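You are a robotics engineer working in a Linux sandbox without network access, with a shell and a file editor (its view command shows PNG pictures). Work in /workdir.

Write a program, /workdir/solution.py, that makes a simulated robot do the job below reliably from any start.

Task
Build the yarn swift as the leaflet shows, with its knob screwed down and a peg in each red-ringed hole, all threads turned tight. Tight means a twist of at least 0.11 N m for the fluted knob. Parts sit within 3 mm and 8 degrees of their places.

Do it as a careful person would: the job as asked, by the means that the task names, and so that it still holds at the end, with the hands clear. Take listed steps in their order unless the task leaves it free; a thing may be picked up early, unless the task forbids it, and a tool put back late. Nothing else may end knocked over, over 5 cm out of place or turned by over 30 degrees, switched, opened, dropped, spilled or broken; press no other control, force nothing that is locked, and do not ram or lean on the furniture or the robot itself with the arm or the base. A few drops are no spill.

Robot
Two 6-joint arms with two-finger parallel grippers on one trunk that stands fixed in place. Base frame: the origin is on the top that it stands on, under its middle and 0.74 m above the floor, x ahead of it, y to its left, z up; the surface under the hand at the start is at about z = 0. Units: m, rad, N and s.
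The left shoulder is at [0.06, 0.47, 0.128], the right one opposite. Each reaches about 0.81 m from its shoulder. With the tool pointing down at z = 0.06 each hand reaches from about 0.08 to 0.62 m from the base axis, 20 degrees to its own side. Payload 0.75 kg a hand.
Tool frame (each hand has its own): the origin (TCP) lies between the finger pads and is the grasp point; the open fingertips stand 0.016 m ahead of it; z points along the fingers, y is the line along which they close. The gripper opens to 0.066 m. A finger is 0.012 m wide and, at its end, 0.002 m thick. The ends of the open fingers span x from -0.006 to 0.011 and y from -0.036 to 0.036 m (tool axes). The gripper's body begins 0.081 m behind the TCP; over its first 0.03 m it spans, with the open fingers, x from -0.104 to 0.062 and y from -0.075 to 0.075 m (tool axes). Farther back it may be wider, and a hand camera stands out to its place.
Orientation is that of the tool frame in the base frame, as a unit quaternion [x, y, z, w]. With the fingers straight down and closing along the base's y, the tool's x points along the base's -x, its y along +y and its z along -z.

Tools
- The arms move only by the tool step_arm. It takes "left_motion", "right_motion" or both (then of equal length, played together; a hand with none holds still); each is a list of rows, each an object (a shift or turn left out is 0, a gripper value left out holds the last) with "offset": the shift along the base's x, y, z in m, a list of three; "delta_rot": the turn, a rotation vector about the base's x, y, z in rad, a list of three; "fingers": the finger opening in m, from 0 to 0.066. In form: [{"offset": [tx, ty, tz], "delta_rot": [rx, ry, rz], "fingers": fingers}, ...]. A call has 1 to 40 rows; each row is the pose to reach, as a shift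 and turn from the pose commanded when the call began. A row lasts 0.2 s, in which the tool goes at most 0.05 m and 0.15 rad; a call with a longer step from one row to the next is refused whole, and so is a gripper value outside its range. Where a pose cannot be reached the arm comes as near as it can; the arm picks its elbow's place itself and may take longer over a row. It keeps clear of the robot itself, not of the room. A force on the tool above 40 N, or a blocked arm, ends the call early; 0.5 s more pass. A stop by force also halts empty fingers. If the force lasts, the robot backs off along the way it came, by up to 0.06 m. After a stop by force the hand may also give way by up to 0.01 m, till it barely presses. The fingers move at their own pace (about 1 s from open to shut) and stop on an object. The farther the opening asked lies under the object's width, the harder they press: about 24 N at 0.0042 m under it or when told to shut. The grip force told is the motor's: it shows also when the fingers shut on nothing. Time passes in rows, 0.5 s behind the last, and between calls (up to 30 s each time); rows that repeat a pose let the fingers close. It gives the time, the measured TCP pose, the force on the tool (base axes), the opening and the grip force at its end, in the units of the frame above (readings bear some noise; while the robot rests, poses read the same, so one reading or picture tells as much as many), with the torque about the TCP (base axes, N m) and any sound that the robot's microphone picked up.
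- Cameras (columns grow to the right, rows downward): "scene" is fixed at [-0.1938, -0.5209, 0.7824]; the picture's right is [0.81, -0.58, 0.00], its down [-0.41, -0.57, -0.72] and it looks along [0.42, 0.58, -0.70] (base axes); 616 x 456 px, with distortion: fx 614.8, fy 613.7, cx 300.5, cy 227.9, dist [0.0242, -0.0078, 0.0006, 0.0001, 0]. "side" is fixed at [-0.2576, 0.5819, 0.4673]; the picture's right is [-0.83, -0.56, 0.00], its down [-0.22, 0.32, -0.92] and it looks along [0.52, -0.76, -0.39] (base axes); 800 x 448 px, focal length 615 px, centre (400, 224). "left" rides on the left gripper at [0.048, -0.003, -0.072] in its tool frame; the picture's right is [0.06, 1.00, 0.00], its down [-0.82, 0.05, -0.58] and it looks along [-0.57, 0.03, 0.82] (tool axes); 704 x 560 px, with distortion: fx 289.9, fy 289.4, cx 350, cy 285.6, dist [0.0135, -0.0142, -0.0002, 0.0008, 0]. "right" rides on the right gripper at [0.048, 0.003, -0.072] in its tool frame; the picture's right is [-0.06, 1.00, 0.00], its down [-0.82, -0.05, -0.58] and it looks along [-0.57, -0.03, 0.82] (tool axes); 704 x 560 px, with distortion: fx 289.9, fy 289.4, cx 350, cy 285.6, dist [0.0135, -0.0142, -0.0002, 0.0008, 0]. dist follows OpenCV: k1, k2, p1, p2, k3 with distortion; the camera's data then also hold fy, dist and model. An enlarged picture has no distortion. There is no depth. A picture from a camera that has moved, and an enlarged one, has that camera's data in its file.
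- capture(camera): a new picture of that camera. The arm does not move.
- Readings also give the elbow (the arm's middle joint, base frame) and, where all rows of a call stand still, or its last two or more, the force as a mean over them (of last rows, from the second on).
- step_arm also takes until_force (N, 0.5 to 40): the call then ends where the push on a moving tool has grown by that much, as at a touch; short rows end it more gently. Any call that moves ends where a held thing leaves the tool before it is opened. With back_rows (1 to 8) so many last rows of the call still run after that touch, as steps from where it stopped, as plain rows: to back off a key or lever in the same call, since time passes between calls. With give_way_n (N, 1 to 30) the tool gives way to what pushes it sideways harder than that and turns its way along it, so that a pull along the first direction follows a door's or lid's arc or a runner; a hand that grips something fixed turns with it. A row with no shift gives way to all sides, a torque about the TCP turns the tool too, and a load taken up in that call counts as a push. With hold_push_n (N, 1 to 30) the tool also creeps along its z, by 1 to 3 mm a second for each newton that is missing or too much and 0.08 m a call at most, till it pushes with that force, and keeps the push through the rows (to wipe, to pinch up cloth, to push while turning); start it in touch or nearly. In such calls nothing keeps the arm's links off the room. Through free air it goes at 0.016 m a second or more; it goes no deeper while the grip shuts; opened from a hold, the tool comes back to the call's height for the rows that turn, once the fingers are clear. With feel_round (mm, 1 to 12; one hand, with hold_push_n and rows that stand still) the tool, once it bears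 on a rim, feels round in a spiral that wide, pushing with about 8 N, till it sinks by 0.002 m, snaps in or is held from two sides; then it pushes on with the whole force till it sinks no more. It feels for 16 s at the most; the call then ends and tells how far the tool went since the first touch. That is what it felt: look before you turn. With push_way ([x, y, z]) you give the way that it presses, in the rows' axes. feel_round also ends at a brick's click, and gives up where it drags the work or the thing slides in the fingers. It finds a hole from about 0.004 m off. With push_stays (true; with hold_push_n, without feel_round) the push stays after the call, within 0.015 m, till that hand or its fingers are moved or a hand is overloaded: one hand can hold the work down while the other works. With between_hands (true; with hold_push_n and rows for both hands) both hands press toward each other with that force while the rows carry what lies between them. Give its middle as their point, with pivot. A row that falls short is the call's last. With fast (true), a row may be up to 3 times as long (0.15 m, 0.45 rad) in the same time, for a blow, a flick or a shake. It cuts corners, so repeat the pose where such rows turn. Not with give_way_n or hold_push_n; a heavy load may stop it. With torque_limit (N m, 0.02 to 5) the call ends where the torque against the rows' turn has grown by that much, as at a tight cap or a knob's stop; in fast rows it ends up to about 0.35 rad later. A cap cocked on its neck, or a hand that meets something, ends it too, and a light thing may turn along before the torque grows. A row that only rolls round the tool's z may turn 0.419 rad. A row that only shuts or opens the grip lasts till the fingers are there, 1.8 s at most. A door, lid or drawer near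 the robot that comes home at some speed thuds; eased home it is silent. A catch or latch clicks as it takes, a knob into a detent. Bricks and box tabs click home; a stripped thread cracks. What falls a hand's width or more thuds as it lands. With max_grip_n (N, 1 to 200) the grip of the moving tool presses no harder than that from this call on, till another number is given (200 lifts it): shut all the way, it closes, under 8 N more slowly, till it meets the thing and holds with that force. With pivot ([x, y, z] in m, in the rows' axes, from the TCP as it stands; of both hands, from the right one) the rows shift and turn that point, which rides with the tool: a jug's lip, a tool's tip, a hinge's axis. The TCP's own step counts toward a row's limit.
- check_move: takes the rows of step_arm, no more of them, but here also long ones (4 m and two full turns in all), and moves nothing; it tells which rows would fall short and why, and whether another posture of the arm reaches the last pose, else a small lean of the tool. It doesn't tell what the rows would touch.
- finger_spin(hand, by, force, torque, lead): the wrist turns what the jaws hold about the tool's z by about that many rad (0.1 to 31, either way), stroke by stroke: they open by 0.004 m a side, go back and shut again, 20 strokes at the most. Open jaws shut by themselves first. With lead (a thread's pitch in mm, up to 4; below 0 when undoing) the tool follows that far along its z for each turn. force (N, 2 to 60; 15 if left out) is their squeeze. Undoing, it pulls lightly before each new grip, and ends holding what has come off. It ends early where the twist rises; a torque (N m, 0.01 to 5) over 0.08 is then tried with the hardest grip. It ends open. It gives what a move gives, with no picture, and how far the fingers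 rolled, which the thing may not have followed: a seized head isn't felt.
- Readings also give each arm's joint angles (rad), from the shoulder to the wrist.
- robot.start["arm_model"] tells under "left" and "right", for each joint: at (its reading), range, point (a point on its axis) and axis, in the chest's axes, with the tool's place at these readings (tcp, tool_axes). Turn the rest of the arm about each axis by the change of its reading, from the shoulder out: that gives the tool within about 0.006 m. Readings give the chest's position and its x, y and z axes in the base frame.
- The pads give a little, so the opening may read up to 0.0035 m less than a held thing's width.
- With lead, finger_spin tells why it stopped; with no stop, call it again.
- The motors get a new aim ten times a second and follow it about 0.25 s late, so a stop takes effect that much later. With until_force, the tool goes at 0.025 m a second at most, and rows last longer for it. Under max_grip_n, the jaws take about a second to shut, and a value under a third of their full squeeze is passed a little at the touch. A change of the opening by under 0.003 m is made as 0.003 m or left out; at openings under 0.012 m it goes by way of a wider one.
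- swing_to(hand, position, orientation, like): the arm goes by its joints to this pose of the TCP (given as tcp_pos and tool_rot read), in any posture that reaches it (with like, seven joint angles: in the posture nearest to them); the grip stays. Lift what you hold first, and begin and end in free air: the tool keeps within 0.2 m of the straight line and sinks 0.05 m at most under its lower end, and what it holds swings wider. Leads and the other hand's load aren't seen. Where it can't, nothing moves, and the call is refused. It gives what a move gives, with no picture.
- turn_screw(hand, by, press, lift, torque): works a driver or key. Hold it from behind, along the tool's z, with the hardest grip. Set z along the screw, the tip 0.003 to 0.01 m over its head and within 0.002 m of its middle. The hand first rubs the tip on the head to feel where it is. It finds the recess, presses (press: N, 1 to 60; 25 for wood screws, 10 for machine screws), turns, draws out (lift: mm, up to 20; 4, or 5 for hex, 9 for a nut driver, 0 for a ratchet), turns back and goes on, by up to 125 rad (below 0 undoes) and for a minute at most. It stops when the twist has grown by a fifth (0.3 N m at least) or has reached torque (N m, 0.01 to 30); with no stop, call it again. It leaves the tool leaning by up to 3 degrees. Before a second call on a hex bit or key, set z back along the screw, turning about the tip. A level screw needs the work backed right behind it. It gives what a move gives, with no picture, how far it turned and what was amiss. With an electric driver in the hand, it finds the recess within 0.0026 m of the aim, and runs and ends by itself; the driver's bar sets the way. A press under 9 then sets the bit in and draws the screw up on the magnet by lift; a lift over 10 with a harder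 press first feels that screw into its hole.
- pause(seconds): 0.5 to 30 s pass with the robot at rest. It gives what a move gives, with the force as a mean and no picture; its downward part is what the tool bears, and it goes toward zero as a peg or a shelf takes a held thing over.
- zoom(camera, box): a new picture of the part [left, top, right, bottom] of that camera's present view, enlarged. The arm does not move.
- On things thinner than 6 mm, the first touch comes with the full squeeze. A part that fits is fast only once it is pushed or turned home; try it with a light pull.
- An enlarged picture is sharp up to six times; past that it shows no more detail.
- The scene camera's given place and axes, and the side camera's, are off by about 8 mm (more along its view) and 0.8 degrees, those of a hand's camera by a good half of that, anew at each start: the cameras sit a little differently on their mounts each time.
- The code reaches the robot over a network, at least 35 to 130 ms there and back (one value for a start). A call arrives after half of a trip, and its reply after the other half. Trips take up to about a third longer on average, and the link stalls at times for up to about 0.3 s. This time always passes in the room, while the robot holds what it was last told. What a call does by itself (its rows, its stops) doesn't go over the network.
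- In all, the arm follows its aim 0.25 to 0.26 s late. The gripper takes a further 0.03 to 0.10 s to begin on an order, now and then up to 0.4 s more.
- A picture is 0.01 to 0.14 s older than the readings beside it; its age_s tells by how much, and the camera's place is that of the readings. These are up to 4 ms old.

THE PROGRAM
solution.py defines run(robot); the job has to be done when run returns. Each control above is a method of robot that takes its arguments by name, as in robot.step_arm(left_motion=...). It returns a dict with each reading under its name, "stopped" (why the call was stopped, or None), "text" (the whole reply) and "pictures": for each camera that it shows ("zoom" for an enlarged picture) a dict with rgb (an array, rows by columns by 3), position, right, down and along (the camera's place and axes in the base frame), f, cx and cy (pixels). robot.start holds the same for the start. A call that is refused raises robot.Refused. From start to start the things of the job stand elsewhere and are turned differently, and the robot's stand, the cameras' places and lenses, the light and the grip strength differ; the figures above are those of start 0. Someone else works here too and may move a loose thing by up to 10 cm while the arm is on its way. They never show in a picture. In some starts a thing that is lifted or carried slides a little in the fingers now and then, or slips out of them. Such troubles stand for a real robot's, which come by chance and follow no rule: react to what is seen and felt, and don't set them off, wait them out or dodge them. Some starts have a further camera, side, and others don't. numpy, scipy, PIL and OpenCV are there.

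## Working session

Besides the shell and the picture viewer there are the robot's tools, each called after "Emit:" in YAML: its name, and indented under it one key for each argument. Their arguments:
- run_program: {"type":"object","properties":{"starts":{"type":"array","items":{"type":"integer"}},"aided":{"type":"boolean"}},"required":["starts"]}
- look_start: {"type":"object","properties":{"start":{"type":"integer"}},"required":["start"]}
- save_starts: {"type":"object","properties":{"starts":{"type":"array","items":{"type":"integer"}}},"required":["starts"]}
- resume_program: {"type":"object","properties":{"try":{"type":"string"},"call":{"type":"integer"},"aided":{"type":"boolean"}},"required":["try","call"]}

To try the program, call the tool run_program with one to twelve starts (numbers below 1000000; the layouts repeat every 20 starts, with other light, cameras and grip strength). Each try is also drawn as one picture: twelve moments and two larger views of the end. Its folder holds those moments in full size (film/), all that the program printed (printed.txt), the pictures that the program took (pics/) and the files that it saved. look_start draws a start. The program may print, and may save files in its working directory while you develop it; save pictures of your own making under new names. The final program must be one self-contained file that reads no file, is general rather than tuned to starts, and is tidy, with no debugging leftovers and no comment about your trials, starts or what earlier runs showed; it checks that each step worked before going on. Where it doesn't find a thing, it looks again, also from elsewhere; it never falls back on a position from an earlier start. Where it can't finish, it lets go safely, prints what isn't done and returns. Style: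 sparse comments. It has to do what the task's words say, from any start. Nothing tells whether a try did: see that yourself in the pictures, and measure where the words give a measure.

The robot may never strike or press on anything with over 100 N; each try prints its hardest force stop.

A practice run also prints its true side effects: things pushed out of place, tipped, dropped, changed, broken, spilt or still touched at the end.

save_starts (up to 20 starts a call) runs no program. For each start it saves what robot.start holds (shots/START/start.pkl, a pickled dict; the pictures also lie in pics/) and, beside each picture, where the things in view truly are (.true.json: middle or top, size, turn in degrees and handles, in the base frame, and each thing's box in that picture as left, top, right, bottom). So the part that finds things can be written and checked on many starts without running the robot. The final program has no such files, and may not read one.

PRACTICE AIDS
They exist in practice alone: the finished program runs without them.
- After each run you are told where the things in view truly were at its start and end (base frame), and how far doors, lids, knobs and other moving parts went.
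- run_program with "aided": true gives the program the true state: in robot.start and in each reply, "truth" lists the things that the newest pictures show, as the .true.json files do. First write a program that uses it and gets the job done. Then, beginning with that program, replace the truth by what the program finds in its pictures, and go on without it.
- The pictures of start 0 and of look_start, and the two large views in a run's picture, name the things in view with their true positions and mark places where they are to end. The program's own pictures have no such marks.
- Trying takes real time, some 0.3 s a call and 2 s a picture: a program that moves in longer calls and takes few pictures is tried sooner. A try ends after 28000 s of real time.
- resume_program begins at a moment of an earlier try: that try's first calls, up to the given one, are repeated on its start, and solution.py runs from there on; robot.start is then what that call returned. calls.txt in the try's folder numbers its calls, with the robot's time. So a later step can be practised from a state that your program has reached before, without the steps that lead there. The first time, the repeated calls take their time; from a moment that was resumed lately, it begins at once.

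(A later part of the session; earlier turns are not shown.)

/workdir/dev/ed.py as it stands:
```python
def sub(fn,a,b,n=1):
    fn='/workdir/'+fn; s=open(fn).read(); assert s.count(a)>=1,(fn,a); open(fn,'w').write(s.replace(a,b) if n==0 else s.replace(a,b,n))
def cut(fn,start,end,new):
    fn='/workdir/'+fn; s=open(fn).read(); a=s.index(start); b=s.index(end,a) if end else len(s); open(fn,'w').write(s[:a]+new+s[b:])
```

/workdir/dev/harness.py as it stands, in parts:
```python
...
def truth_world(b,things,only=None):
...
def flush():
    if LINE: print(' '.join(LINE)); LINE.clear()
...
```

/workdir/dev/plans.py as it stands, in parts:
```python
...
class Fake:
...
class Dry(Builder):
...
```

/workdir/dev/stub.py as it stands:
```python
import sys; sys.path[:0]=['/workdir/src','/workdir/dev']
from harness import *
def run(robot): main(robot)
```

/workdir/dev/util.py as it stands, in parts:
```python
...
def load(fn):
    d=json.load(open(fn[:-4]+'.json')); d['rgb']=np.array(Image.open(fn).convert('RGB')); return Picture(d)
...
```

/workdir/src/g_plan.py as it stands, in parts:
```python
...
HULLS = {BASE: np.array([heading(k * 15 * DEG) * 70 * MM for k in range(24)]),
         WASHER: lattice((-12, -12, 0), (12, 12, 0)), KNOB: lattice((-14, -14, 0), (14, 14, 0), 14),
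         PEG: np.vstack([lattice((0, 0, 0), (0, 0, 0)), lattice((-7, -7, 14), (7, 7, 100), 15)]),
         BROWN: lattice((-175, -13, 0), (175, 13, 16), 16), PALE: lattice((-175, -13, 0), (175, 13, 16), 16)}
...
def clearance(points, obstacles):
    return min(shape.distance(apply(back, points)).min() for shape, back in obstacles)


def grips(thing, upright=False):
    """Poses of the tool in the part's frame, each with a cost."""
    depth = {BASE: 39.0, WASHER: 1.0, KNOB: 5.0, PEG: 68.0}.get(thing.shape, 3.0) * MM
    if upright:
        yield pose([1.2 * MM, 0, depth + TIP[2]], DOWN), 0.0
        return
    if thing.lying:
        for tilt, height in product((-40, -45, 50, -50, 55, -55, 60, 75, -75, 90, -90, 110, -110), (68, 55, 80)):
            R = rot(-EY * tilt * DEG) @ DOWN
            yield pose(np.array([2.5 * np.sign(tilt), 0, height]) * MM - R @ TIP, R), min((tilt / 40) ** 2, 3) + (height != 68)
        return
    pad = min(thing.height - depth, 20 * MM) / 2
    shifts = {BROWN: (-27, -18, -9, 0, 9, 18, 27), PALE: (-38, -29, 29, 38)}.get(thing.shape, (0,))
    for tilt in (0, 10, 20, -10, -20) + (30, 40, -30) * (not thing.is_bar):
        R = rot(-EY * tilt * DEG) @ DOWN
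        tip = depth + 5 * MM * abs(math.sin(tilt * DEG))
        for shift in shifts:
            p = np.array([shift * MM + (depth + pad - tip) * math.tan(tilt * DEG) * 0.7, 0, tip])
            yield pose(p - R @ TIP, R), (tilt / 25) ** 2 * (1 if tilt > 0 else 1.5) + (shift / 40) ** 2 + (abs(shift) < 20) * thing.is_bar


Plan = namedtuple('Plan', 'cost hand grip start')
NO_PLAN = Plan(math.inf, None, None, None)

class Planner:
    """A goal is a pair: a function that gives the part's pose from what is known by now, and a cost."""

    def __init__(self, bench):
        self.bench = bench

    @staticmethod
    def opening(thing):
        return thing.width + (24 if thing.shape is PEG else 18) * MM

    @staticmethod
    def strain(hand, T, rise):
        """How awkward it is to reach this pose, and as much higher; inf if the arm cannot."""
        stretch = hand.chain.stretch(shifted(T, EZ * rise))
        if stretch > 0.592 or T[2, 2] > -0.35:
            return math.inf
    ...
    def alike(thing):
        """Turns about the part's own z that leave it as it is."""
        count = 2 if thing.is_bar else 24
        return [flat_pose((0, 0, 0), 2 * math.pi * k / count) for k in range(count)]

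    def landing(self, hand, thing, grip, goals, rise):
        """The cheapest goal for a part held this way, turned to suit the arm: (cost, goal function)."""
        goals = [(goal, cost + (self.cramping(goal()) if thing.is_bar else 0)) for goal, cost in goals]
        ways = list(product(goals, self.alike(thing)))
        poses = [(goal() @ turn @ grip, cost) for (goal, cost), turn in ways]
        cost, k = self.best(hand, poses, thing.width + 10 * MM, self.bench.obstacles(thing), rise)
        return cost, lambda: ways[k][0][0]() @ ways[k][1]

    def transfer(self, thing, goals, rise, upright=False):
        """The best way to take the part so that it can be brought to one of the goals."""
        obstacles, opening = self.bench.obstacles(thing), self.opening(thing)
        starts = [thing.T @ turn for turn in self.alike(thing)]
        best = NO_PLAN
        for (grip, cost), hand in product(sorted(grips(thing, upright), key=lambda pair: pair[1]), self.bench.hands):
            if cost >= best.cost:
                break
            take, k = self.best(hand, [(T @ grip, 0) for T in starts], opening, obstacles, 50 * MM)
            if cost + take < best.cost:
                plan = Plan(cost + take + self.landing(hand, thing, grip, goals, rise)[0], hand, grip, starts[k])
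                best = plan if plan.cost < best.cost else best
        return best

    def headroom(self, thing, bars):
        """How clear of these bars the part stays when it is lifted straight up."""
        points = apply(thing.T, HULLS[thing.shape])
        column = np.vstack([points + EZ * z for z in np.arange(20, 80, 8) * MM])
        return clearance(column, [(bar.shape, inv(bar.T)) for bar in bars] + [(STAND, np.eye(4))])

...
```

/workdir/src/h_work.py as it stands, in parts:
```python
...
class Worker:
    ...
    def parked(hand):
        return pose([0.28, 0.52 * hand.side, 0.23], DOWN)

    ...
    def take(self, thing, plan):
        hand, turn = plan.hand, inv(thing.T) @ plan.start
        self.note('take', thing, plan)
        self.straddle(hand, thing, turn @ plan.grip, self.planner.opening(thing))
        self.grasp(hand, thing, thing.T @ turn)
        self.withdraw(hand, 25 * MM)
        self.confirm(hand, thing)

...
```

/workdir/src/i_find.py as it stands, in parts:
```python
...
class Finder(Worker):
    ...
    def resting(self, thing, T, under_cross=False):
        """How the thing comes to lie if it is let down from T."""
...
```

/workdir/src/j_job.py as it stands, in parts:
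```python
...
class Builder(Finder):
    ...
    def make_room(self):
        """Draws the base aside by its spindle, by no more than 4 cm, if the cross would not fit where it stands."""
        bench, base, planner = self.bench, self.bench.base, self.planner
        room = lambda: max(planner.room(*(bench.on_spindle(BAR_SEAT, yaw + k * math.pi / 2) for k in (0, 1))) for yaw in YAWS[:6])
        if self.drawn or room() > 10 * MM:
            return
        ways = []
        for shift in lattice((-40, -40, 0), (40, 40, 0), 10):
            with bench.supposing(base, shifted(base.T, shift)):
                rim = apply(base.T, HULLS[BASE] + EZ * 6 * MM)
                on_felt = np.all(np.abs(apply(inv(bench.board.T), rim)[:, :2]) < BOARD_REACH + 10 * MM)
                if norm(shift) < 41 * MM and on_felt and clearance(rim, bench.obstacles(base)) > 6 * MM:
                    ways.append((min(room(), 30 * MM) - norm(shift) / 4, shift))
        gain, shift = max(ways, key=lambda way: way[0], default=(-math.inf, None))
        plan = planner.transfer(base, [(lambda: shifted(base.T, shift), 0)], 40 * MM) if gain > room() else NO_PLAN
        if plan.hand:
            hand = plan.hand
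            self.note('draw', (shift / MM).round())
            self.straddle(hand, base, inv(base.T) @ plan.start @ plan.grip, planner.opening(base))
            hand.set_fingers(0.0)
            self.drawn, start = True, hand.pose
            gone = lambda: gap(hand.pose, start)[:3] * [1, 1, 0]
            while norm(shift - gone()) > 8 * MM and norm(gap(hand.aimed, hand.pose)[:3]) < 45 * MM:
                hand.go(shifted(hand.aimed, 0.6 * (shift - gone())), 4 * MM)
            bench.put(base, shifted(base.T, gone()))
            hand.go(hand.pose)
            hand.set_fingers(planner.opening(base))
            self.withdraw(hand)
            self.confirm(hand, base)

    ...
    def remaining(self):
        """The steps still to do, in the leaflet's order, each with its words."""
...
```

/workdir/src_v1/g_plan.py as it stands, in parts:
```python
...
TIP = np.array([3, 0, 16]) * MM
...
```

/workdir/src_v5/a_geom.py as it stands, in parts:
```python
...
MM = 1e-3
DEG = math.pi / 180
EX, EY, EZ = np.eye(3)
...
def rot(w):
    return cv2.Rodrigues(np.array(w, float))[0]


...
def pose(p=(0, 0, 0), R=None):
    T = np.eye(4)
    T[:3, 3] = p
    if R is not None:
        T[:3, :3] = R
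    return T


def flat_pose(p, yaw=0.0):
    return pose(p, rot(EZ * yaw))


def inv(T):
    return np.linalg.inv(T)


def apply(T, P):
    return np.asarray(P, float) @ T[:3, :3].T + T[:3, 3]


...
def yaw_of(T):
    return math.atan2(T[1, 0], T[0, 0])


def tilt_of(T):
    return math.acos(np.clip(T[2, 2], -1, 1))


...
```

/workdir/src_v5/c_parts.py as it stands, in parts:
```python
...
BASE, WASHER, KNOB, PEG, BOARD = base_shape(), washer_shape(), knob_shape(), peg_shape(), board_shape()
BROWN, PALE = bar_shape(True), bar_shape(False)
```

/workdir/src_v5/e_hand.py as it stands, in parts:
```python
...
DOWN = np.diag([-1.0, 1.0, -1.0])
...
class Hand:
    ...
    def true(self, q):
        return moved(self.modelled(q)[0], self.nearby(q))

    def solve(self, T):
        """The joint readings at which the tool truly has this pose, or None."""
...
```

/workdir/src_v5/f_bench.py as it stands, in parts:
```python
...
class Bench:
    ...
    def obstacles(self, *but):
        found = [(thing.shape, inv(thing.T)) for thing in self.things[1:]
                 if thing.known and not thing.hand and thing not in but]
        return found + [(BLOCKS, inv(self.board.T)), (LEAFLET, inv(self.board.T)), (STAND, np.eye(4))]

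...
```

Emit:
run_program:
  starts: [125,126,127,128,129,130,131,132,133,134,135,137]

```text
start 125: the program ran to its end; ended at 697 s after 349 calls; force stops 0; side effects: none; picture: runs/035_start125/film.png
truly, at the start (base frame, m): swift base middle [0.35, 0.05, 0.044], turned -90.0 degrees; thick bearing washer middle [0.394, 0.221, 0.013], turned 37.0 degrees; brown swift arm middle [0.248, 0.244, 0.017], turned -89.0 degrees; pale swift arm middle [0.475, 0.05, 0.017], turned -90.0 degrees; skein peg middle [0.395, -0.18, 0.063], turned -90.0 degrees; skein peg middle [0.395, 0.28, 0.063], turned -90.0 degrees; skein peg middle [0.305, -0.18, 0.063], turned -90.0 degrees; skein peg middle [0.305, 0.28, 0.063], turned -90.0 degrees; fluted knob middle [0.378, -0.118, 0.02], turned -70.0 degrees; green felt board middle [0.36, 0.05, 0.013], turned -90.0 degrees; swift leaflet middle [0.63, 0.05, 0.133], turned -90.0 degrees
truly, at the end (base frame, m): swift base middle [0.35, 0.05, 0.044], turned -90.0 degrees; thick bearing washer middle [0.35, 0.05, 0.047], turned -112.0 degrees; brown swift arm middle [0.349, 0.051, 0.059], turned -105.0 degrees; pale swift arm middle [0.349, 0.051, 0.059], turned -15.0 degrees; skein peg middle [0.317, -0.07, 0.105], turned -62.0 degrees; skein peg middle [0.469, 0.019, 0.107], turned -96.0 degrees; skein peg middle [0.227, 0.083, 0.103], turned -60.0 degrees; skein peg middle [0.382, 0.172, 0.105], turned -105.0 degrees; fluted knob middle [0.35, 0.05, 0.079], turned -56.0 degrees

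start 126: the program ran to its end; ended at 703 s after 348 calls; force stops 0; side effects: none; picture: runs/035_start126/film.png
truly, at the start (base frame, m): swift base middle [0.3, 0.05, 0.044], turned -90.0 degrees; thick bearing washer middle [0.349, 0.221, 0.013], turned 142.0 degrees; brown swift arm middle [0.144, 0.007, 0.017], turned -70.0 degrees; pale swift arm middle [0.425, 0.05, 0.017], turned -90.0 degrees; skein peg middle [0.345, -0.18, 0.063], turned -90.0 degrees; skein peg middle [0.345, 0.28, 0.063], turned -90.0 degrees; skein peg middle [0.255, -0.18, 0.063], turned -90.0 degrees; skein peg middle [0.255, 0.28, 0.063], turned -90.0 degrees; fluted knob middle [0.374, -0.079, 0.02], turned 12.0 degrees; green felt board middle [0.31, 0.05, 0.013], turned -90.0 degrees; swift leaflet middle [0.581, 0.047, 0.133], turned -90.0 degrees
truly, at the end (base frame, m): swift base middle [0.299, 0.051, 0.044], turned -91.0 degrees; thick bearing washer middle [0.299, 0.051, 0.047], turned -49.0 degrees; brown swift arm middle [0.298, 0.051, 0.059], turned -92.0 degrees; pale swift arm middle [0.298, 0.051, 0.059], turned -1.0 degrees; skein peg middle [0.173, 0.053, 0.105], turned -60.0 degrees; skein peg middle [0.424, 0.048, 0.105], turned -105.0 degrees; skein peg middle [0.293, -0.074, 0.105], turned -90.0 degrees; skein peg middle [0.304, 0.175, 0.105], turned -90.0 degrees; fluted knob middle [0.299, 0.051, 0.079], turned 65.0 degrees

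start 127: the program ran to its end; ended at 774 s after 402 calls; force stops 0; side effects: none; picture: runs/035_start127/film.png
truly, at the start (base frame, m): swift base middle [0.35, 0.05, 0.044], turned -90.0 degrees; thick bearing washer middle [0.368, 0.216, 0.013], turned -143.0 degrees; brown swift arm middle [0.219, -0.117, 0.017], turned 89.0 degrees; pale swift arm middle [0.474, -0.093, 0.017], turned -95.0 degrees; skein peg middle [0.395, -0.18, 0.063], turned -90.0 degrees; skein peg middle [0.395, 0.28, 0.063], turned -90.0 degrees; skein peg middle [0.305, -0.18, 0.063], turned -90.0 degrees; skein peg middle [0.305, 0.28, 0.063], turned -90.0 degrees; fluted knob middle [0.407, -0.075, 0.02], turned 100.0 degrees; green felt board middle [0.36, 0.05, 0.013], turned -90.0 degrees; swift leaflet middle [0.63, 0.05, 0.133], turned -90.0 degrees
truly, at the end (base frame, m): swift base middle [0.35, 0.051, 0.044], turned -90.0 degrees; thick bearing washer middle [0.35, 0.051, 0.047], turned -141.0 degrees; brown swift arm middle [0.35, 0.051, 0.059], turned -124.0 degrees; pale swift arm middle [0.35, 0.051, 0.059], turned -33.0 degrees; skein peg middle [0.281, -0.053, 0.105], turned -75.0 degrees; skein peg middle [0.246, 0.12, 0.104], turned -119.0 degrees; skein peg middle [0.455, -0.018, 0.105], turned -90.0 degrees; skein peg middle [0.42, 0.155, 0.105], turned -105.0 degrees; fluted knob middle [0.35, 0.051, 0.079], turned -124.0 degrees

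start 128: the program ran to its end; ended at 766 s after 382 calls; force stops 0; side effects: none; picture: runs/035_start128/film.png
truly, at the start (base frame, m): swift base middle [0.246, 0.028, 0.044], turned 104.0 degrees; thick bearing washer middle [0.248, 0.26, 0.013], turned -105.0 degrees; brown swift arm middle [0.135, 0.05, 0.017], turned -90.0 degrees; pale swift arm middle [0.375, 0.05, 0.017], turned -90.0 degrees; skein peg middle [0.295, -0.18, 0.063], turned -90.0 degrees; skein peg middle [0.295, 0.28, 0.063], turned -90.0 degrees; skein peg middle [0.205, -0.18, 0.063], turned -90.0 degrees; skein peg middle [0.205, 0.28, 0.063], turned -90.0 degrees; fluted knob middle [0.25, -0.1, 0.02], turned -90.0 degrees; green felt board middle [0.26, 0.05, 0.013], turned -90.0 degrees; swift leaflet middle [0.53, 0.05, 0.133], turned -90.0 degrees
truly, at the end (base frame, m): swift base middle [0.246, 0.027, 0.044], turned 104.0 degrees; thick bearing washer middle [0.247, 0.028, 0.047], turned 5.0 degrees; brown swift arm middle [0.247, 0.027, 0.059], turned -62.0 degrees; pale swift arm middle [0.247, 0.028, 0.059], turned 28.0 degrees; skein peg middle [0.137, -0.032, 0.105], turned -68.0 degrees; skein peg middle [0.356, 0.087, 0.105], turned -106.0 degrees; skein peg middle [0.306, -0.083, 0.105], turned -91.0 degrees; skein peg middle [0.188, 0.137, 0.105], turned -106.0 degrees; fluted knob middle [0.246, 0.027, 0.079], turned -64.0 degrees
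Starting over from here: stopped in row 6 (left hand): the held thing left the tool; the commanded pose is now the measured one

start 129: the program ran to its end; ended at 706 s after 350 calls; force stops 0; side effects: none; picture: runs/035_start129/film.png
truly, at the start (base frame, m): swift base middle [0.35, 0.05, 0.044], turned -90.0 degrees; thick bearing washer middle [0.41, 0.155, 0.013], turned -174.0 degrees; brown swift arm middle [0.204, -0.019, 0.017], turned 93.0 degrees; pale swift arm middle [0.475, 0.05, 0.017], turned -90.0 degrees; skein peg middle [0.395, -0.18, 0.063], turned -90.0 degrees; skein peg middle [0.395, 0.28, 0.063], turned -90.0 degrees; skein peg middle [0.305, -0.18, 0.063], turned -90.0 degrees; skein peg middle [0.305, 0.28, 0.063], turned -90.0 degrees; fluted knob middle [0.414, -0.079, 0.02], turned 161.0 degrees; green felt board middle [0.36, 0.05, 0.013], turned -90.0 degrees; swift leaflet middle [0.635, 0.058, 0.133], turned -90.0 degrees
truly, at the end (base frame, m): swift base middle [0.35, 0.05, 0.044], turned -90.0 degrees; thick bearing washer middle [0.349, 0.05, 0.047], turned -158.0 degrees; brown swift arm middle [0.35, 0.05, 0.059], turned 76.0 degrees; pale swift arm middle [0.35, 0.05, 0.059], turned -14.0 degrees; skein peg middle [0.319, -0.072, 0.105], turned -75.0 degrees; skein peg middle [0.381, 0.171, 0.105], turned -105.0 degrees; skein peg middle [0.23, 0.081, 0.107], turned -60.0 degrees; skein peg middle [0.472, 0.019, 0.103], turned -92.0 degrees; fluted knob middle [0.35, 0.05, 0.079], turned -124.0 degrees
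Starting over from here: the knob is not where it was

start 130: the program ran to its end; ended at 380 s after 103 calls; force stops 0; side effects: none; picture: runs/035_start130/film.png
truly, at the start (base frame, m): swift base middle [0.3, -0.05, 0.044], turned -90.0 degrees; thick bearing washer middle [0.351, 0.05, 0.013], turned 85.0 degrees; brown swift arm middle [0.132, -0.043, 0.014], turned -84.0 degrees; pale swift arm middle [0.425, -0.05, 0.017], turned -90.0 degrees; skein peg middle [0.345, -0.28, 0.063], turned -90.0 degrees; skein peg middle [0.345, 0.18, 0.063], turned -90.0 degrees; skein peg middle [0.255, -0.28, 0.063], turned -90.0 degrees; skein peg middle [0.255, 0.18, 0.063], turned -90.0 degrees; fluted knob middle [0.316, -0.172, 0.02], turned -80.0 degrees; door lever middle [0.722, 0.662, 0.281], turned to -0.0 degrees (shut 0.0, open 40.0)
truly, at the end (base frame, m): swift base middle [0.3, -0.05, 0.044], turned -90.0 degrees; thick bearing washer middle [0.3, -0.05, 0.047], turned 98.0 degrees; brown swift arm middle [0.123, -0.048, 0.008], turned -88.0 degrees; pale swift arm middle [0.425, -0.05, 0.017], turned -90.0 degrees; skein peg middle [0.345, -0.28, 0.063], turned -90.0 degrees; skein peg middle [0.345, 0.18, 0.063], turned -90.0 degrees; skein peg middle [0.255, -0.28, 0.063], turned -90.0 degrees; skein peg middle [0.255, 0.18, 0.063], turned -90.0 degrees; fluted knob middle [0.316, -0.172, 0.02], turned -80.0 degrees
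truly, parts that move: door lever turns from 0 (shut) to 40 (open) degrees: -0 at the start, -0 to -0 on the way, -0 at the end
Starting over from here: stopped in row 5 (right hand): the held thing left the tool; the commanded pose is now the measured one
Starting over from here: the brown bar is out of reach
Starting over from here: the brown bar is out of reach
Starting over from here: the brown bar is out of reach
Starting over from here: the brown bar is out of reach
Starting over from here: the brown bar is out of reach
Not done: brown bar on the washer
Not done: pale bar across the brown one
Not done: knob on the thread
Not done: knob turned tight
Not done: a peg in a red-ringed hole
Not done: a peg in a red-ringed hole
Not done: a peg in a red-ringed hole
Not done: a peg in a red-ringed hole

start 131: the program ran to its end; ended at 651 s after 331 calls; force stops 0; side effects: none; picture: runs/035_start131/film.png
truly, at the start (base frame, m): swift base middle [0.35, -0.05, 0.044], turned -90.0 degrees; thick bearing washer middle [0.409, 0.063, 0.013], turned 101.0 degrees; brown swift arm middle [0.249, 0.259, 0.015], turned 94.0 degrees; pale swift arm middle [0.475, -0.05, 0.017], turned -90.0 degrees; skein peg middle [0.395, -0.28, 0.063], turned -90.0 degrees; skein peg middle [0.395, 0.18, 0.063], turned -90.0 degrees; skein peg middle [0.305, -0.28, 0.063], turned -90.0 degrees; skein peg middle [0.305, 0.18, 0.063], turned -90.0 degrees; fluted knob middle [0.468, -0.263, 0.02], turned -67.0 degrees; green felt board middle [0.36, -0.05, 0.013], turned -90.0 degrees; swift leaflet middle [0.632, -0.067, 0.133], turned -90.0 degrees
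truly, at the end (base frame, m): swift base middle [0.35, -0.05, 0.044], turned -90.0 degrees; thick bearing washer middle [0.349, -0.051, 0.047], turned 127.0 degrees; brown swift arm middle [0.35, -0.05, 0.059], turned 105.0 degrees; pale swift arm middle [0.35, -0.05, 0.059], turned -165.0 degrees; skein peg middle [0.382, -0.171, 0.105], turned -74.0 degrees; skein peg middle [0.318, 0.071, 0.105], turned -105.0 degrees; skein peg middle [0.47, -0.017, 0.105], turned -89.0 degrees; skein peg middle [0.229, -0.084, 0.105], turned -130.0 degrees; fluted knob middle [0.35, -0.05, 0.079], turned -22.0 degrees

start 132: the program ran to its end; ended at 799 s after 410 calls; force stops 0; side effects: none; picture: runs/035_start132/film.png
truly, at the start (base frame, m): swift base middle [0.367, 0.08, 0.044], turned 90.0 degrees; thick bearing washer middle [0.465, 0.276, 0.013], turned 17.0 degrees; brown swift arm middle [0.18, 0.181, 0.016], turned -69.0 degrees; pale swift arm middle [0.469, 0.052, 0.017], turned -89.0 degrees; skein peg middle [0.393, -0.179, 0.063], turned -89.0 degrees; skein peg middle [0.384, 0.281, 0.063], turned -89.0 degrees; skein peg middle [0.303, -0.181, 0.063], turned -89.0 degrees; skein peg middle [0.294, 0.279, 0.063], turned -89.0 degrees; fluted knob middle [0.411, -0.116, 0.02], turned 8.0 degrees; green felt board middle [0.354, 0.05, 0.013], turned -89.0 degrees; swift leaflet middle [0.63, 0.05, 0.133], turned -90.0 degrees
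truly, at the end (base frame, m): swift base middle [0.366, 0.08, 0.044], turned 89.0 degrees; thick bearing washer middle [0.366, 0.081, 0.047], turned 38.0 degrees; brown swift arm middle [0.367, 0.081, 0.059], turned -105.0 degrees; pale swift arm middle [0.367, 0.081, 0.059], turned -15.0 degrees; skein peg middle [0.333, -0.04, 0.105], turned -60.0 degrees; skein peg middle [0.488, 0.048, 0.103], turned -104.0 degrees; skein peg middle [0.246, 0.113, 0.107], turned -59.0 degrees; skein peg middle [0.4, 0.202, 0.105], turned -89.0 degrees; fluted knob middle [0.366, 0.08, 0.079], turned 67.0 degrees
Starting over from here: the knob sits askew in the fingers

start 133: the program ran to its end; ended at 703 s after 356 calls; force stops 0; side effects: none; picture: runs/035_start133/film.png
truly, at the start (base frame, m): swift base middle [0.346, -0.023, 0.044], turned 8.0 degrees; thick bearing washer middle [0.412, 0.146, 0.013], turned -151.0 degrees; brown swift arm middle [0.235, 0.0, 0.017], turned -90.0 degrees; pale swift arm middle [0.475, 0.0, 0.017], turned -90.0 degrees; skein peg middle [0.395, -0.23, 0.063], turned -90.0 degrees; skein peg middle [0.395, 0.23, 0.063], turned -90.0 degrees; skein peg middle [0.305, -0.23, 0.063], turned -90.0 degrees; skein peg middle [0.305, 0.23, 0.063], turned -90.0 degrees; fluted knob middle [0.359, -0.145, 0.02], turned 158.0 degrees; green felt board middle [0.36, 0.0, 0.013], turned -90.0 degrees; swift leaflet middle [0.63, -0.02, 0.133], turned -90.0 degrees
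truly, at the end (base frame, m): swift base middle [0.346, -0.023, 0.044], turned 7.0 degrees; thick bearing washer middle [0.346, -0.023, 0.047], turned 175.0 degrees; brown swift arm middle [0.346, -0.024, 0.059], turned -46.0 degrees; pale swift arm middle [0.346, -0.024, 0.059], turned -138.0 degrees; skein peg middle [0.253, -0.109, 0.103], turned -75.0 degrees; skein peg middle [0.26, 0.067, 0.105], turned -119.0 degrees; skein peg middle [0.432, -0.115, 0.105], turned -90.0 degrees; skein peg middle [0.438, 0.06, 0.107], turned -89.0 degrees; fluted knob middle [0.346, -0.023, 0.079], turned 85.0 degrees

start 134: the program ran to its end; ended at 726 s after 355 calls; force stops 0; side effects: none; picture: runs/035_start134/film.png
truly, at the start (base frame, m): swift base middle [0.35, 0.05, 0.044], turned -90.0 degrees; thick bearing washer middle [0.392, 0.22, 0.013], turned 70.0 degrees; brown swift arm middle [0.223, 0.308, 0.017], turned -82.0 degrees; pale swift arm middle [0.476, 0.004, 0.017], turned -90.0 degrees; skein peg middle [0.395, -0.18, 0.063], turned -90.0 degrees; skein peg middle [0.395, 0.28, 0.063], turned -90.0 degrees; skein peg middle [0.305, -0.18, 0.063], turned -90.0 degrees; skein peg middle [0.305, 0.28, 0.063], turned -90.0 degrees; fluted knob middle [0.39, -0.071, 0.02], turned 40.0 degrees; green felt board middle [0.36, 0.05, 0.013], turned -90.0 degrees; swift leaflet middle [0.63, 0.05, 0.133], turned -90.0 degrees
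truly, at the end (base frame, m): swift base middle [0.349, 0.051, 0.044], turned -90.0 degrees; thick bearing washer middle [0.349, 0.05, 0.047], turned -22.0 degrees; brown swift arm middle [0.349, 0.051, 0.059], turned -105.0 degrees; pale swift arm middle [0.349, 0.051, 0.059], turned -15.0 degrees; skein peg middle [0.228, 0.083, 0.103], turned -60.0 degrees; skein peg middle [0.469, 0.018, 0.107], turned -105.0 degrees; skein peg middle [0.316, -0.07, 0.105], turned -75.0 degrees; skein peg middle [0.382, 0.172, 0.105], turned -90.0 degrees; fluted knob middle [0.349, 0.051, 0.079], turned -94.0 degrees

start 135: the program ran to its end; ended at 864 s after 455 calls; force stops 0; side effects: none; picture: runs/035_start135/film.png
truly, at the start (base frame, m): swift base middle [0.352, 0.122, 0.044], turned -99.0 degrees; thick bearing washer middle [0.453, 0.252, 0.013], turned -26.0 degrees; brown swift arm middle [0.197, 0.166, 0.017], turned 78.0 degrees; pale swift arm middle [0.472, 0.044, 0.017], turned 90.0 degrees; skein peg middle [0.39, -0.128, 0.063], turned -88.0 degrees; skein peg middle [0.375, 0.332, 0.063], turned -88.0 degrees; skein peg middle [0.3, -0.131, 0.063], turned -88.0 degrees; skein peg middle [0.285, 0.329, 0.063], turned -88.0 degrees; fluted knob middle [0.397, -0.054, 0.02], turned -9.0 degrees; green felt board middle [0.348, 0.101, 0.013], turned -88.0 degrees; swift leaflet middle [0.63, 0.05, 0.133], turned -90.0 degrees
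truly, at the end (base frame, m): swift base middle [0.352, 0.123, 0.044], turned -99.0 degrees; thick bearing washer middle [0.353, 0.123, 0.047], turned -43.0 degrees; brown swift arm middle [0.352, 0.123, 0.059], turned 89.0 degrees; pale swift arm middle [0.352, 0.123, 0.059], turned 179.0 degrees; skein peg middle [0.351, -0.002, 0.105], turned -80.0 degrees; skein peg middle [0.354, 0.247, 0.105], turned -77.0 degrees; skein peg middle [0.226, 0.124, 0.103], turned -76.0 degrees; skein peg middle [0.476, 0.122, 0.107], turned -102.0 degrees; fluted knob middle [0.352, 0.123, 0.079], turned 68.0 degrees

start 137: the program ran to its end; ended at 732 s after 386 calls; force stops 0; side effects: none; picture: runs/035_start137/film.png
truly, at the start (base frame, m): swift base middle [0.296, 0.056, 0.044], turned -90.0 degrees; thick bearing washer middle [0.317, 0.162, 0.013], turned 22.0 degrees; brown swift arm middle [0.138, 0.139, 0.017], turned -74.0 degrees; pale swift arm middle [0.421, 0.057, 0.017], turned -90.0 degrees; skein peg middle [0.343, -0.174, 0.063], turned -90.0 degrees; skein peg middle [0.34, 0.286, 0.063], turned -90.0 degrees; skein peg middle [0.253, -0.174, 0.063], turned -90.0 degrees; skein peg middle [0.25, 0.286, 0.063], turned -90.0 degrees; fluted knob middle [0.297, -0.094, 0.02], turned -90.0 degrees; green felt board middle [0.306, 0.056, 0.013], turned -90.0 degrees; swift leaflet middle [0.582, 0.061, 0.133], turned -90.0 degrees
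truly, at the end (base frame, m): swift base middle [0.294, 0.058, 0.044], turned -92.0 degrees; thick bearing washer middle [0.293, 0.057, 0.047], turned 36.0 degrees; brown swift arm middle [0.294, 0.058, 0.059], turned -118.0 degrees; pale swift arm middle [0.294, 0.058, 0.059], turned -28.0 degrees; skein peg middle [0.404, 0.0, 0.105], turned -85.0 degrees; skein peg middle [0.183, 0.116, 0.105], turned -130.0 degrees; skein peg middle [0.235, -0.053, 0.105], turned -75.0 degrees; skein peg middle [0.352, 0.168, 0.105], turned -90.0 degrees; fluted knob middle [0.294, 0.058, 0.079], turned -38.0 degrees
```

View /workdir/runs/035_start130/film.png

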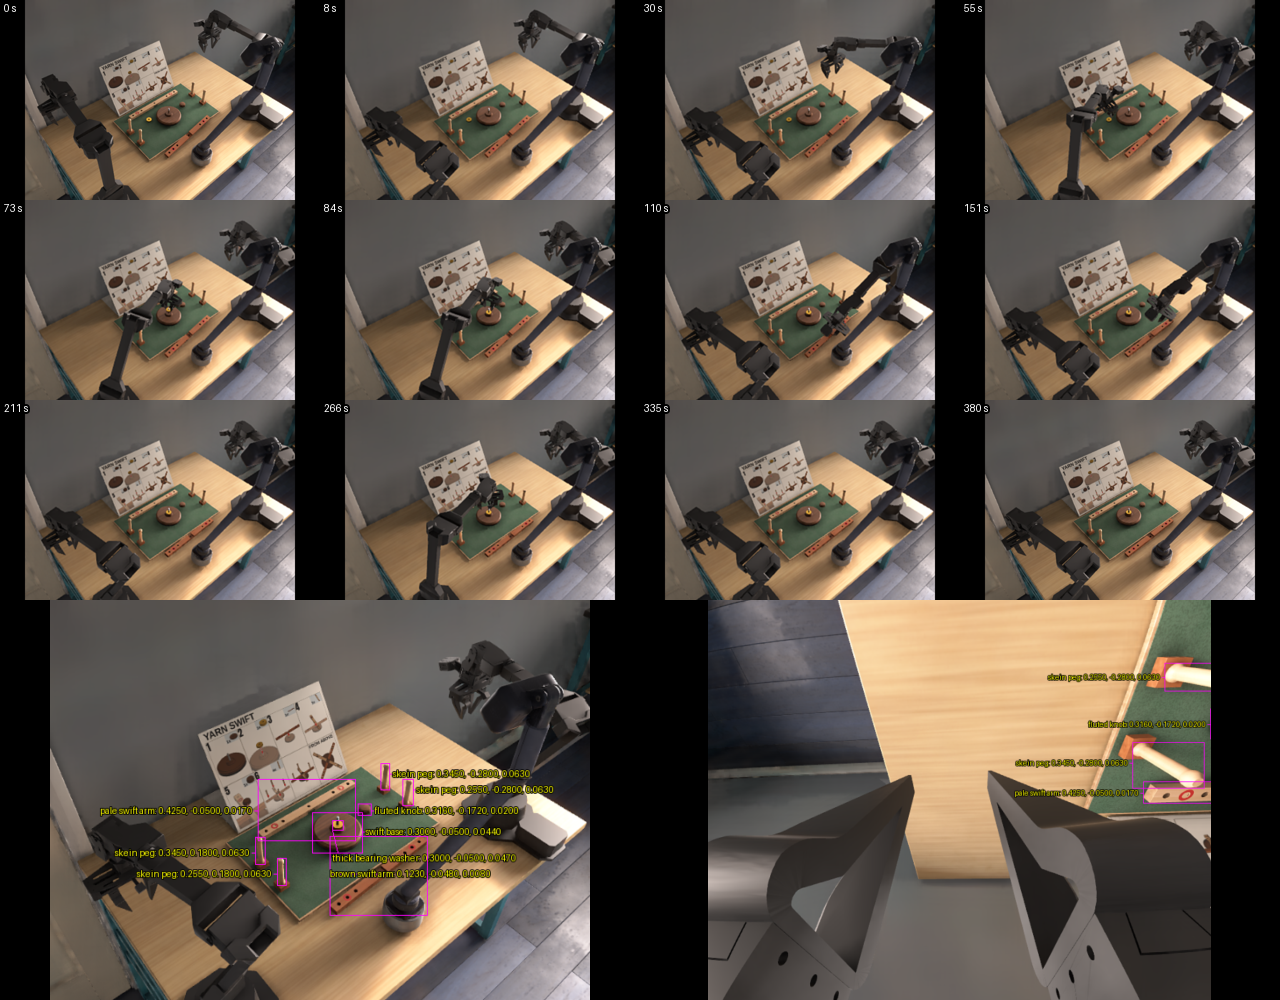

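```bash
cd /workdir && cp solution.py dev/single_035.py && sed -n 30,104p runs/035_start130/calls.txt | cut -c1-150; ls runs/035_start130 runs/035_start130/pics | head -60
```

```text
30 70.7 s capture
31 73.0 s step_arm
32 73.1 s capture
33 75.4 s step_arm
34 75.5 s capture
35 77.2 s step_arm
36 77.2 s capture
37 78.7 s step_arm
38 78.8 s capture
39 80.3 s step_arm
40 80.3 s capture
41 81.8 s step_arm
42 84.0 s step_arm
43 84.0 s capture
44 96.4 s step_arm
45 97.2 s swing_to
46 104.0 s step_arm
47 104.1 s capture
48 105.8 s step_arm
49 105.8 s capture
50 108.3 s step_arm
51 109.7 s step_arm
52 111.5 s step_arm
53 111.5 s capture
54 113.9 s step_arm
55 115.5 s pause
56 116.8 s step_arm
57 119.0 s step_arm
58 119.0 s capture
59 150.6 s pause
60 151.7 s step_arm
61 153.9 s step_arm
62 185.4 s pause
63 186.2 s swing_to
64 193.7 s step_arm
65 194.5 s swing_to
66 199.9 s step_arm
67 199.9 s capture
68 203.2 s step_arm
69 203.2 s capture
70 210.2 s step_arm
71 210.9 s swing_to
72 215.3 s step_arm
73 215.4 s capture
74 218.6 s step_arm
75 218.7 s capture
76 250.2 s pause
77 256.1 s step_arm
78 256.9 s swing_to
79 262.3 s step_arm
80 262.4 s capture
81 265.7 s step_arm
82 265.7 s capture
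83 272.7 s step_arm
84 273.4 s swing_to
85 277.9 s step_arm
86 277.9 s capture
87 281.2 s step_arm
88 281.2 s capture
89 312.8 s pause
90 318.8 s step_arm
91 319.6 s swing_to
92 325.0 s step_arm
93 325.1 s capture
94 328.3 s step_arm
95 328.3 s capture
96 335.2 s step_arm
97 336.0 s swing_to
98 340.4 s step_arm
99 340.4 s capture
100 343.7 s step_arm
101 343.7 s capture
102 379.5 s step_arm
103 380.2 s swing_to
runs/035_start130:
calls.txt
film
film.png
pics
printed.txt
solution.py

runs/035_start130/pics:
000_left.json
000_left.png
000_right.json
000_right.png
000_scene.json
000_scene.png
000_side.json
000_side.png
001_scene.json
001_scene.png
002_zoom.json
002_zoom.png
008_left.json
008_left.png
010_left.json
010_left.png
016_right.json
016_right.png
018_right.json
018_right.png
024_left.json
024_left.png
026_left.json
026_left.png
031_left.json
031_left.png
034_left.json
034_left.png
036_left.json
036_left.png
038_left.json
038_left.png
041_left.json
041_left.png
043_left.json
043_left.png
045_left.json
045_left.png
048_left.json
048_left.png
050_left.json
050_left.png
054_left.json
054_left.png
060_right.json
060_right.png
062_right.json
062_right.png
067_right.json
067_right.png
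073_right.json
```

```bash
cd /workdir && cat > dev/slips.py <<'E'
"""Dry run: a part comes to rest near its start or on its way; can it still be fetched?"""
from plans import *
def setup(n):
    B=Dry(Fake(n%20)); b=B.bench; th={}
    for f in glob.glob(f'/workdir/shots/{n%20}/pics/*.true.json'):
        for t in json.load(open(f))['things']: th[t['name']+str(t['centre'])]=t
    truth_world(b,th.values())
    for h in b.hands: h.reading=B.parked(h); h.q=h.aim=h.solve(h.reading)
    return B
def toss(B,th,r,near):
    b=B.bench; T0=th.T; th.lost=True
    for k in range(200):
        s=0 if near else r.uniform(0,.8)
        p=T0[:3,3]*(1-s)+b.base.T[:3,3]*s+np.r_[r.normal(0,.012 if near else .025,2),0]
        T=B.resting(th,flat_pose(p,yaw_of(T0)+r.normal(0,(4 if near else 20)*DEG)))
        pts=apply(T,HULLS[th.shape])
        if clearance(pts+EZ*.003,b.obstacles())<0.0 or tilt_of(T)>(20 if th.is_bar else 12)*DEG or T[2,3]>0.04: continue
        th.T,th.lost=T,False; return True
    th.T,th.lost=T0,False
if __name__=='__main__':
    which=sys.argv[1]; reps=int(sys.argv[2])
    for n in map(int,sys.argv[3:]) if sys.argv[3:] else range(20):
        B0=setup(n)
        while getattr(B0,'fit_'+which)!=B0.remaining()[0][0]: B0.remaining()[0][0]()
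        LINE.clear(); B0.robot.L=[]
        for k in range(reps):
            import copy
            memo={id(v):v for v in vars(J).values() if isinstance(v,Shape)}; memo[id(B0.robot)]=B0.robot
            B=copy.deepcopy(B0,memo); th=getattr(B.bench,which); t0=time.time()
            toss(B,th,np.random.default_rng(n*100+k),k%2==0)
            L=apply(inv(B.bench.board.T),th.T[:3,3])
            LINE.append('%d.%d at %s board %s yaw %.0f tilt %.0f'%(n,k,(th.T[:3,3]/MM).round().astype(int).tolist(),(L[:2]/MM).round().astype(int).tolist(),yaw_of(th.T)/DEG,tilt_of(th.T)/DEG))
            try: getattr(B,'fit_'+which)()
            except Trouble as e: LINE.append('!!'+str(e))
            LINE.append('(%.0fs)'%(time.time()-t0)); flush(); sys.stdout.flush()
E
cd dev && (timeout 3000 python slips.py brown 6 0 1 2 3 4 5 6 7 8 9 > /tmp/sl_b0.txt 2>&1 & timeout 3000 python slips.py brown 6 10 11 12 13 14 15 16 17 18 19 > /tmp/sl_b1.txt 2>&1 & sleep 560; cat /tmp/sl_b0.txt /tmp/sl_b1.txt | wc -l; grep -h '!!\|Error' /tmp/sl_b?.txt)
```

```text
60
0.3 at [79, 10, 6] board [-181, 10] yaw -101 tilt 8 !!the brown bar is out of reach (50s)
```

```bash
sleep 500; cat /tmp/sl_b0.txt /tmp/sl_b1.txt | wc -l; grep -h '!!\|Error' /tmp/sl_b?.txt; cut -c1-110 /tmp/sl_b1.txt | head -20
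```

```text
115
0.3 at [79, 10, 6] board [-181, 10] yaw -101 tilt 8 !!the brown bar is out of reach (50s)
10.0 at [130, -49, 7] board [-180, 1] yaw -77 tilt 7 | bro r c3 t0 (6s)
10.1 at [212, -74, 9] board [-98, -24] yaw -60 tilt 0 | bro r c7 t0 (3s)
10.2 at [135, -62, 7] board [-175, -12] yaw -79 tilt 8 | bro r c3 t0 (8s)
10.3 at [156, -80, 9] board [-154, -30] yaw -92 tilt 0 | bro r c2 t0 (10s)
10.4 at [134, -44, 7] board [-176, 6] yaw -83 tilt 10 | bro r c4 t0 (5s)
10.5 at [140, -58, 7] board [-170, -8] yaw -87 tilt 19 | bro r c7 t0 (5s)
11.0 at [243, 270, 7] board [-117, 320] yaw 98 tilt 2 | bro l c4 t10 (5s)
11.1 at [268, 94, 28] board [-92, 144] yaw 111 tilt 9 | bro l c5 t10 (4s)
11.2 at [256, 273, 7] board [-104, 323] yaw 88 tilt 2 | bro l c4 t10 (5s)
11.3 at [248, 175, 9] board [-112, 225] yaw 87 tilt 0 | bro l c5 t20 (3s)
11.4 at [237, 261, 7] board [-123, 311] yaw 95 tilt 2 | bro l c4 t10 (5s)
11.5 at [293, 70, 27] board [-67, 120] yaw 102 tilt 15 | bro r c6 t10 (10s)
12.0 at [190, 172, 9] board [-162, 125] yaw -72 tilt 0 | bro l c6 t0 (10s)
12.1 at [231, 145, 9] board [-121, 97] yaw -84 tilt 0 | bro l c6 t0 (11s)
12.2 at [188, 169, 9] board [-164, 122] yaw -65 tilt 0 | bro l c6 t0 (11s)
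12.3 at [171, 173, 8] board [-180, 126] yaw -50 tilt 4 | bro l c6 t0 (11s)
12.4 at [187, 186, 9] board [-164, 139] yaw -62 tilt 0 | bro l c6 t0 (11s)
12.5 at [304, 112, 31] board [-49, 63] yaw -67 tilt 10 | bro l c8 t0 (8s)
13.0 at [230, -12, 9] board [-130, -12] yaw -89 tilt 0 | bro r c8 t10 (13s)
13.1 at [217, -26, 9] board [-143, -26] yaw -97 tilt 0 | bro r c7 t0 (13s)
```

```bash
cd /workdir && python - <<'E'
import sys; sys.path.insert(0,'dev')
from ed import *
cut('src/g_plan.py','def grips(thing','Plan = namedtuple','''def grips(thing, upright=False):
    """Poses of the tool in the part's frame, each with a cost. A bar may be pinched high up, to clear the board's edge."""
    depth = {BASE: 39.0, WASHER: 1.0, KNOB: 5.0, PEG: 68.0}.get(thing.shape, 3.0) * MM
    if upright:
        yield pose([1.2 * MM, 0, depth + TIP[2]], DOWN), 0.0
        return
    if thing.lying:
        for tilt, height in product((-40, -45, 50, -50, 55, -55, 60, 75, -75, 90, -90, 110, -110), (68, 55, 80)):
            R = rot(-EY * tilt * DEG) @ DOWN
            yield pose(np.array([2.5 * np.sign(tilt), 0, height]) * MM - R @ TIP, R), min((tilt / 40) ** 2, 3) + (height != 68)
        return
    shifts = {BROWN: (-27, -18, -9, 0, 9, 18, 27), PALE: (-38, -29, 29, 38)}.get(thing.shape, (0,))
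    ways = [(tilt, depth, 0) for tilt in (0, 10, 20, -10, -20) + (30, 40, -30) * (not thing.is_bar)]
    ways += [(0, 7 * MM, 8), (0, 10.5 * MM, 12)] * thing.is_bar
    for (tilt, depth, cost), shift in product(ways, shifts):
        R, pad = rot(-EY * tilt * DEG) @ DOWN, min(thing.height - depth, 20 * MM) / 2
        tip = depth + 5 * MM * abs(math.sin(tilt * DEG))
        p = np.array([shift * MM + (depth + pad - tip) * math.tan(tilt * DEG) * 0.7, 0, tip])
        cost += (tilt / 25) ** 2 * (1 if tilt > 0 else 1.5) + (shift / 40) ** 2 + (abs(shift) < 20) * thing.is_bar
        yield pose(p - R @ TIP, R), cost


''')
sub('src/g_plan.py','''Plan = namedtuple('Plan', 'cost hand grip start')
NO_PLAN = Plan(math.inf, None, None, None)''','''Plan = namedtuple('Plan', 'cost hand grip start opening')
NO_PLAN = Plan(math.inf, None, None, None, None)''')
cut('src/g_plan.py','''    @staticmethod
    def opening(thing):''','''    @staticmethod
    def strain''','')
cut('src/g_plan.py','''        obstacles, opening = self.bench.obstacles(thing), self.opening(thing)''','''    def headroom''','''        obstacles, starts = self.bench.obstacles(thing), [thing.T @ turn for turn in self.alike(thing)]
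        openings = [(thing.width + (24 if thing.shape is PEG else 18) * MM, 0), (thing.width + 10 * MM, 6)]
        ways = [(cost + tight, grip, opening) for (grip, cost), (opening, tight) in product(grips(thing, upright), openings)]
        best = NO_PLAN
        for (cost, grip, opening), hand in product(sorted(ways, key=lambda way: way[0]), self.bench.hands):
            if cost >= best.cost:
                break
            take, k = self.best(hand, [(T @ grip, 0) for T in starts], opening, obstacles, 50 * MM)
            if cost + take < best.cost:
                plan = Plan(cost + take + self.landing(hand, thing, grip, goals, rise)[0], hand, grip, starts[k], opening)
                best = plan if plan.cost < best.cost else best
        return best

''')
sub('src/h_work.py','turn @ plan.grip, self.planner.opening(thing))','turn @ plan.grip, plan.opening)')
sub('src/j_job.py','planner.opening(base)','plan.opening',0)
E
grep -n "opening" src/*.py | cut -c1-150
```

```text
src/c_parts.py:66:def fingers_shape(opening):
src/c_parts.py:70:        at = lambda x, y, z: (x + 3, side * (y + opening / 2 / MM - 0.15), z)
src/e_hand.py:180:    def set_fingers(self, opening, **options):
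src/e_hand.py:181:        self.play([self.command] * 2, fingers=opening, **options)
src/g_plan.py:24:def hand_points(opening):
src/g_plan.py:25:    finger = FINGER + EY * opening / 2
src/g_plan.py:55:Plan = namedtuple('Plan', 'cost hand grip start opening')
src/g_plan.py:76:    def crowding(self, T, opening, obstacles, rise):
src/g_plan.py:77:        points = apply(T, hand_points(opening))
src/g_plan.py:92:    def best(self, hand, poses, opening, obstacles, rise):
src/g_plan.py:99:            best = min(best, (cost + self.crowding(poses[k][0], opening, obstacles, rise), k), key=lambda b: b[0])
src/g_plan.py:119:        openings = [(thing.width + (24 if thing.shape is PEG else 18) * MM, 0), (thing.width + 10 * MM, 6)]
src/g_plan.py:120:        ways = [(cost + tight, grip, opening) for (grip, cost), (opening, tight) in product(grips(thing, upright), openings)]
src/g_plan.py:122:        for (cost, grip, opening), hand in product(sorted(ways, key=lambda way: way[0]), self.bench.hands):
src/g_plan.py:125:            take, k = self.best(hand, [(T @ grip, 0) for T in starts], opening, obstacles, 50 * MM)
src/g_plan.py:127:                plan = Plan(cost + take + self.landing(hand, thing, grip, goals, rise)[0], hand, grip, starts[k], opening)
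src/g_plan.py:194:    def route(self, hand, goal, opening=0.0):
src/g_plan.py:196:        start, points = hand.aimed, hand_points(max(hand.width, opening))
src/h_work.py:84:    def straddle(self, hand, thing, grip, opening):
src/h_work.py:90:        self.travel(hand, self.planner.raised(hand, target(), target()[2, 3] + over + 25 * MM), fingers=opening)
src/h_work.py:105:        self.straddle(hand, thing, turn @ plan.grip, plan.opening)
src/j_job.py:59:            self.straddle(hand, base, inv(base.T) @ plan.start @ plan.grip, plan.opening)
src/j_job.py:67:            hand.set_fingers(plan.opening)
```

```bash
cd /workdir && pkill -f slips.py; cp dev/stub.py solution.py && cd dev && (timeout 3000 python slips.py pale 4 > /tmp/sl_p.txt 2>&1 &) ; timeout 300 python plans.py 10 4 | cut -c1-250
```

```text
10 | was l c5 t10 | bro r c4 t0 | pal r c2 t10 | kno r c6 t0 | peg r c0 t10 | peg l c0 t0 | peg r c0 t0 | peg l c0 t0 y75 (23s)
4 DRAW[-40.   0.   0.] | was l c4 t0 | bro r c4 t0 | bro r c14 t10 TURN-15 | pal r c3 t20 | kno r c3 t20 | kno l c3 t0 | peg r c0 t10 | peg r c0 t0 | peg l c0 t0 | peg l c0 t0 y30 (62s)
```

Emit:
run_program:
  starts: [130]

```text
start 130: the program ran to its end; ended at 855 s after 463 calls; force stops 0; side effects: none; picture: runs/036_start130/film.png
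truly, at the start (base frame, m): swift base middle [0.3, -0.05, 0.044], turned -90.0 degrees; thick bearing washer middle [0.351, 0.05, 0.013], turned 85.0 degrees; brown swift arm middle [0.132, -0.043, 0.014], turned -84.0 degrees; pale swift arm middle [0.425, -0.05, 0.017], turned -90.0 degrees; skein peg middle [0.345, -0.28, 0.063], turned -90.0 degrees; skein peg middle [0.345, 0.18, 0.063], turned -90.0 degrees; skein peg middle [0.255, -0.28, 0.063], turned -90.0 degrees; skein peg middle [0.255, 0.18, 0.063], turned -90.0 degrees; fluted knob middle [0.316, -0.172, 0.02], turned -80.0 degrees; door lever middle [0.722, 0.662, 0.281], turned to -0.0 degrees (shut 0.0, open 40.0)
truly, at the end (base frame, m): swift base middle [0.3, -0.05, 0.044], turned -90.0 degrees; thick bearing washer middle [0.299, -0.05, 0.047], turned 83.0 degrees; brown swift arm middle [0.3, -0.05, 0.059], turned -107.0 degrees; pale swift arm middle [0.3, -0.05, 0.059], turned 162.0 degrees; skein peg middle [0.264, -0.17, 0.105], turned -62.0 degrees; skein peg middle [0.182, -0.012, 0.107], turned -131.0 degrees; skein peg middle [0.42, -0.089, 0.103], turned -108.0 degrees; skein peg middle [0.336, 0.069, 0.105], turned -90.0 degrees; fluted knob middle [0.3, -0.05, 0.079], turned 6.0 degrees
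truly, parts that move: door lever turns from 0 (shut) to 40 (open) degrees: -0 at the start, -0 to -0 on the way, -0 at the end
washer l c5 t10 @14: ![stopped in row 6 (left hand): the held thing left the tool; the commanded pose is now the measured one L6] {was l0.84 [348, 50, 9]}
washer l c5 t10 @27: ![stopped in row 6 (left hand): the held thing left the tool; the commanded pose is now the measured one L9] {was l0.84 [347, 51, 9]}
washer l c5 t10 @51: 35 36 34 24 12 6 3 1 r-0 r-0
brown r c4 t0 @100: 23 19 17 r0 r0
pale r c2 t10 @127: 17 12 8 r-1 r-0
knob r c5 t0 @154: grip [ 1.1 -0.1] 1 9 k8.2 k7.3 k6.6 k5.3 k4.2 k3.3 k2.2 ~18 ~19 ~17 ~16 ~20 ~19 ~22
peg r c0 t10 @250: 11 5 1 r1 r1
peg l c0 t10 @276: 14 15 14 14 13 13 15 14 15 14 12 10 6 2 1 r1 r2
peg r c0 t0 @408: 11 6 1 r-0 r-0
peg l c0 t0 @434: 11 6 1 r0 r1
left: 0 calls 464
```

Emit:
save_starts:
  starts: [130]

```text
shots/130: start.pkl, pics/000_scene.true.json, pics/000_right.true.json, pics/000_left.true.json, pics/000_side.true.json
```

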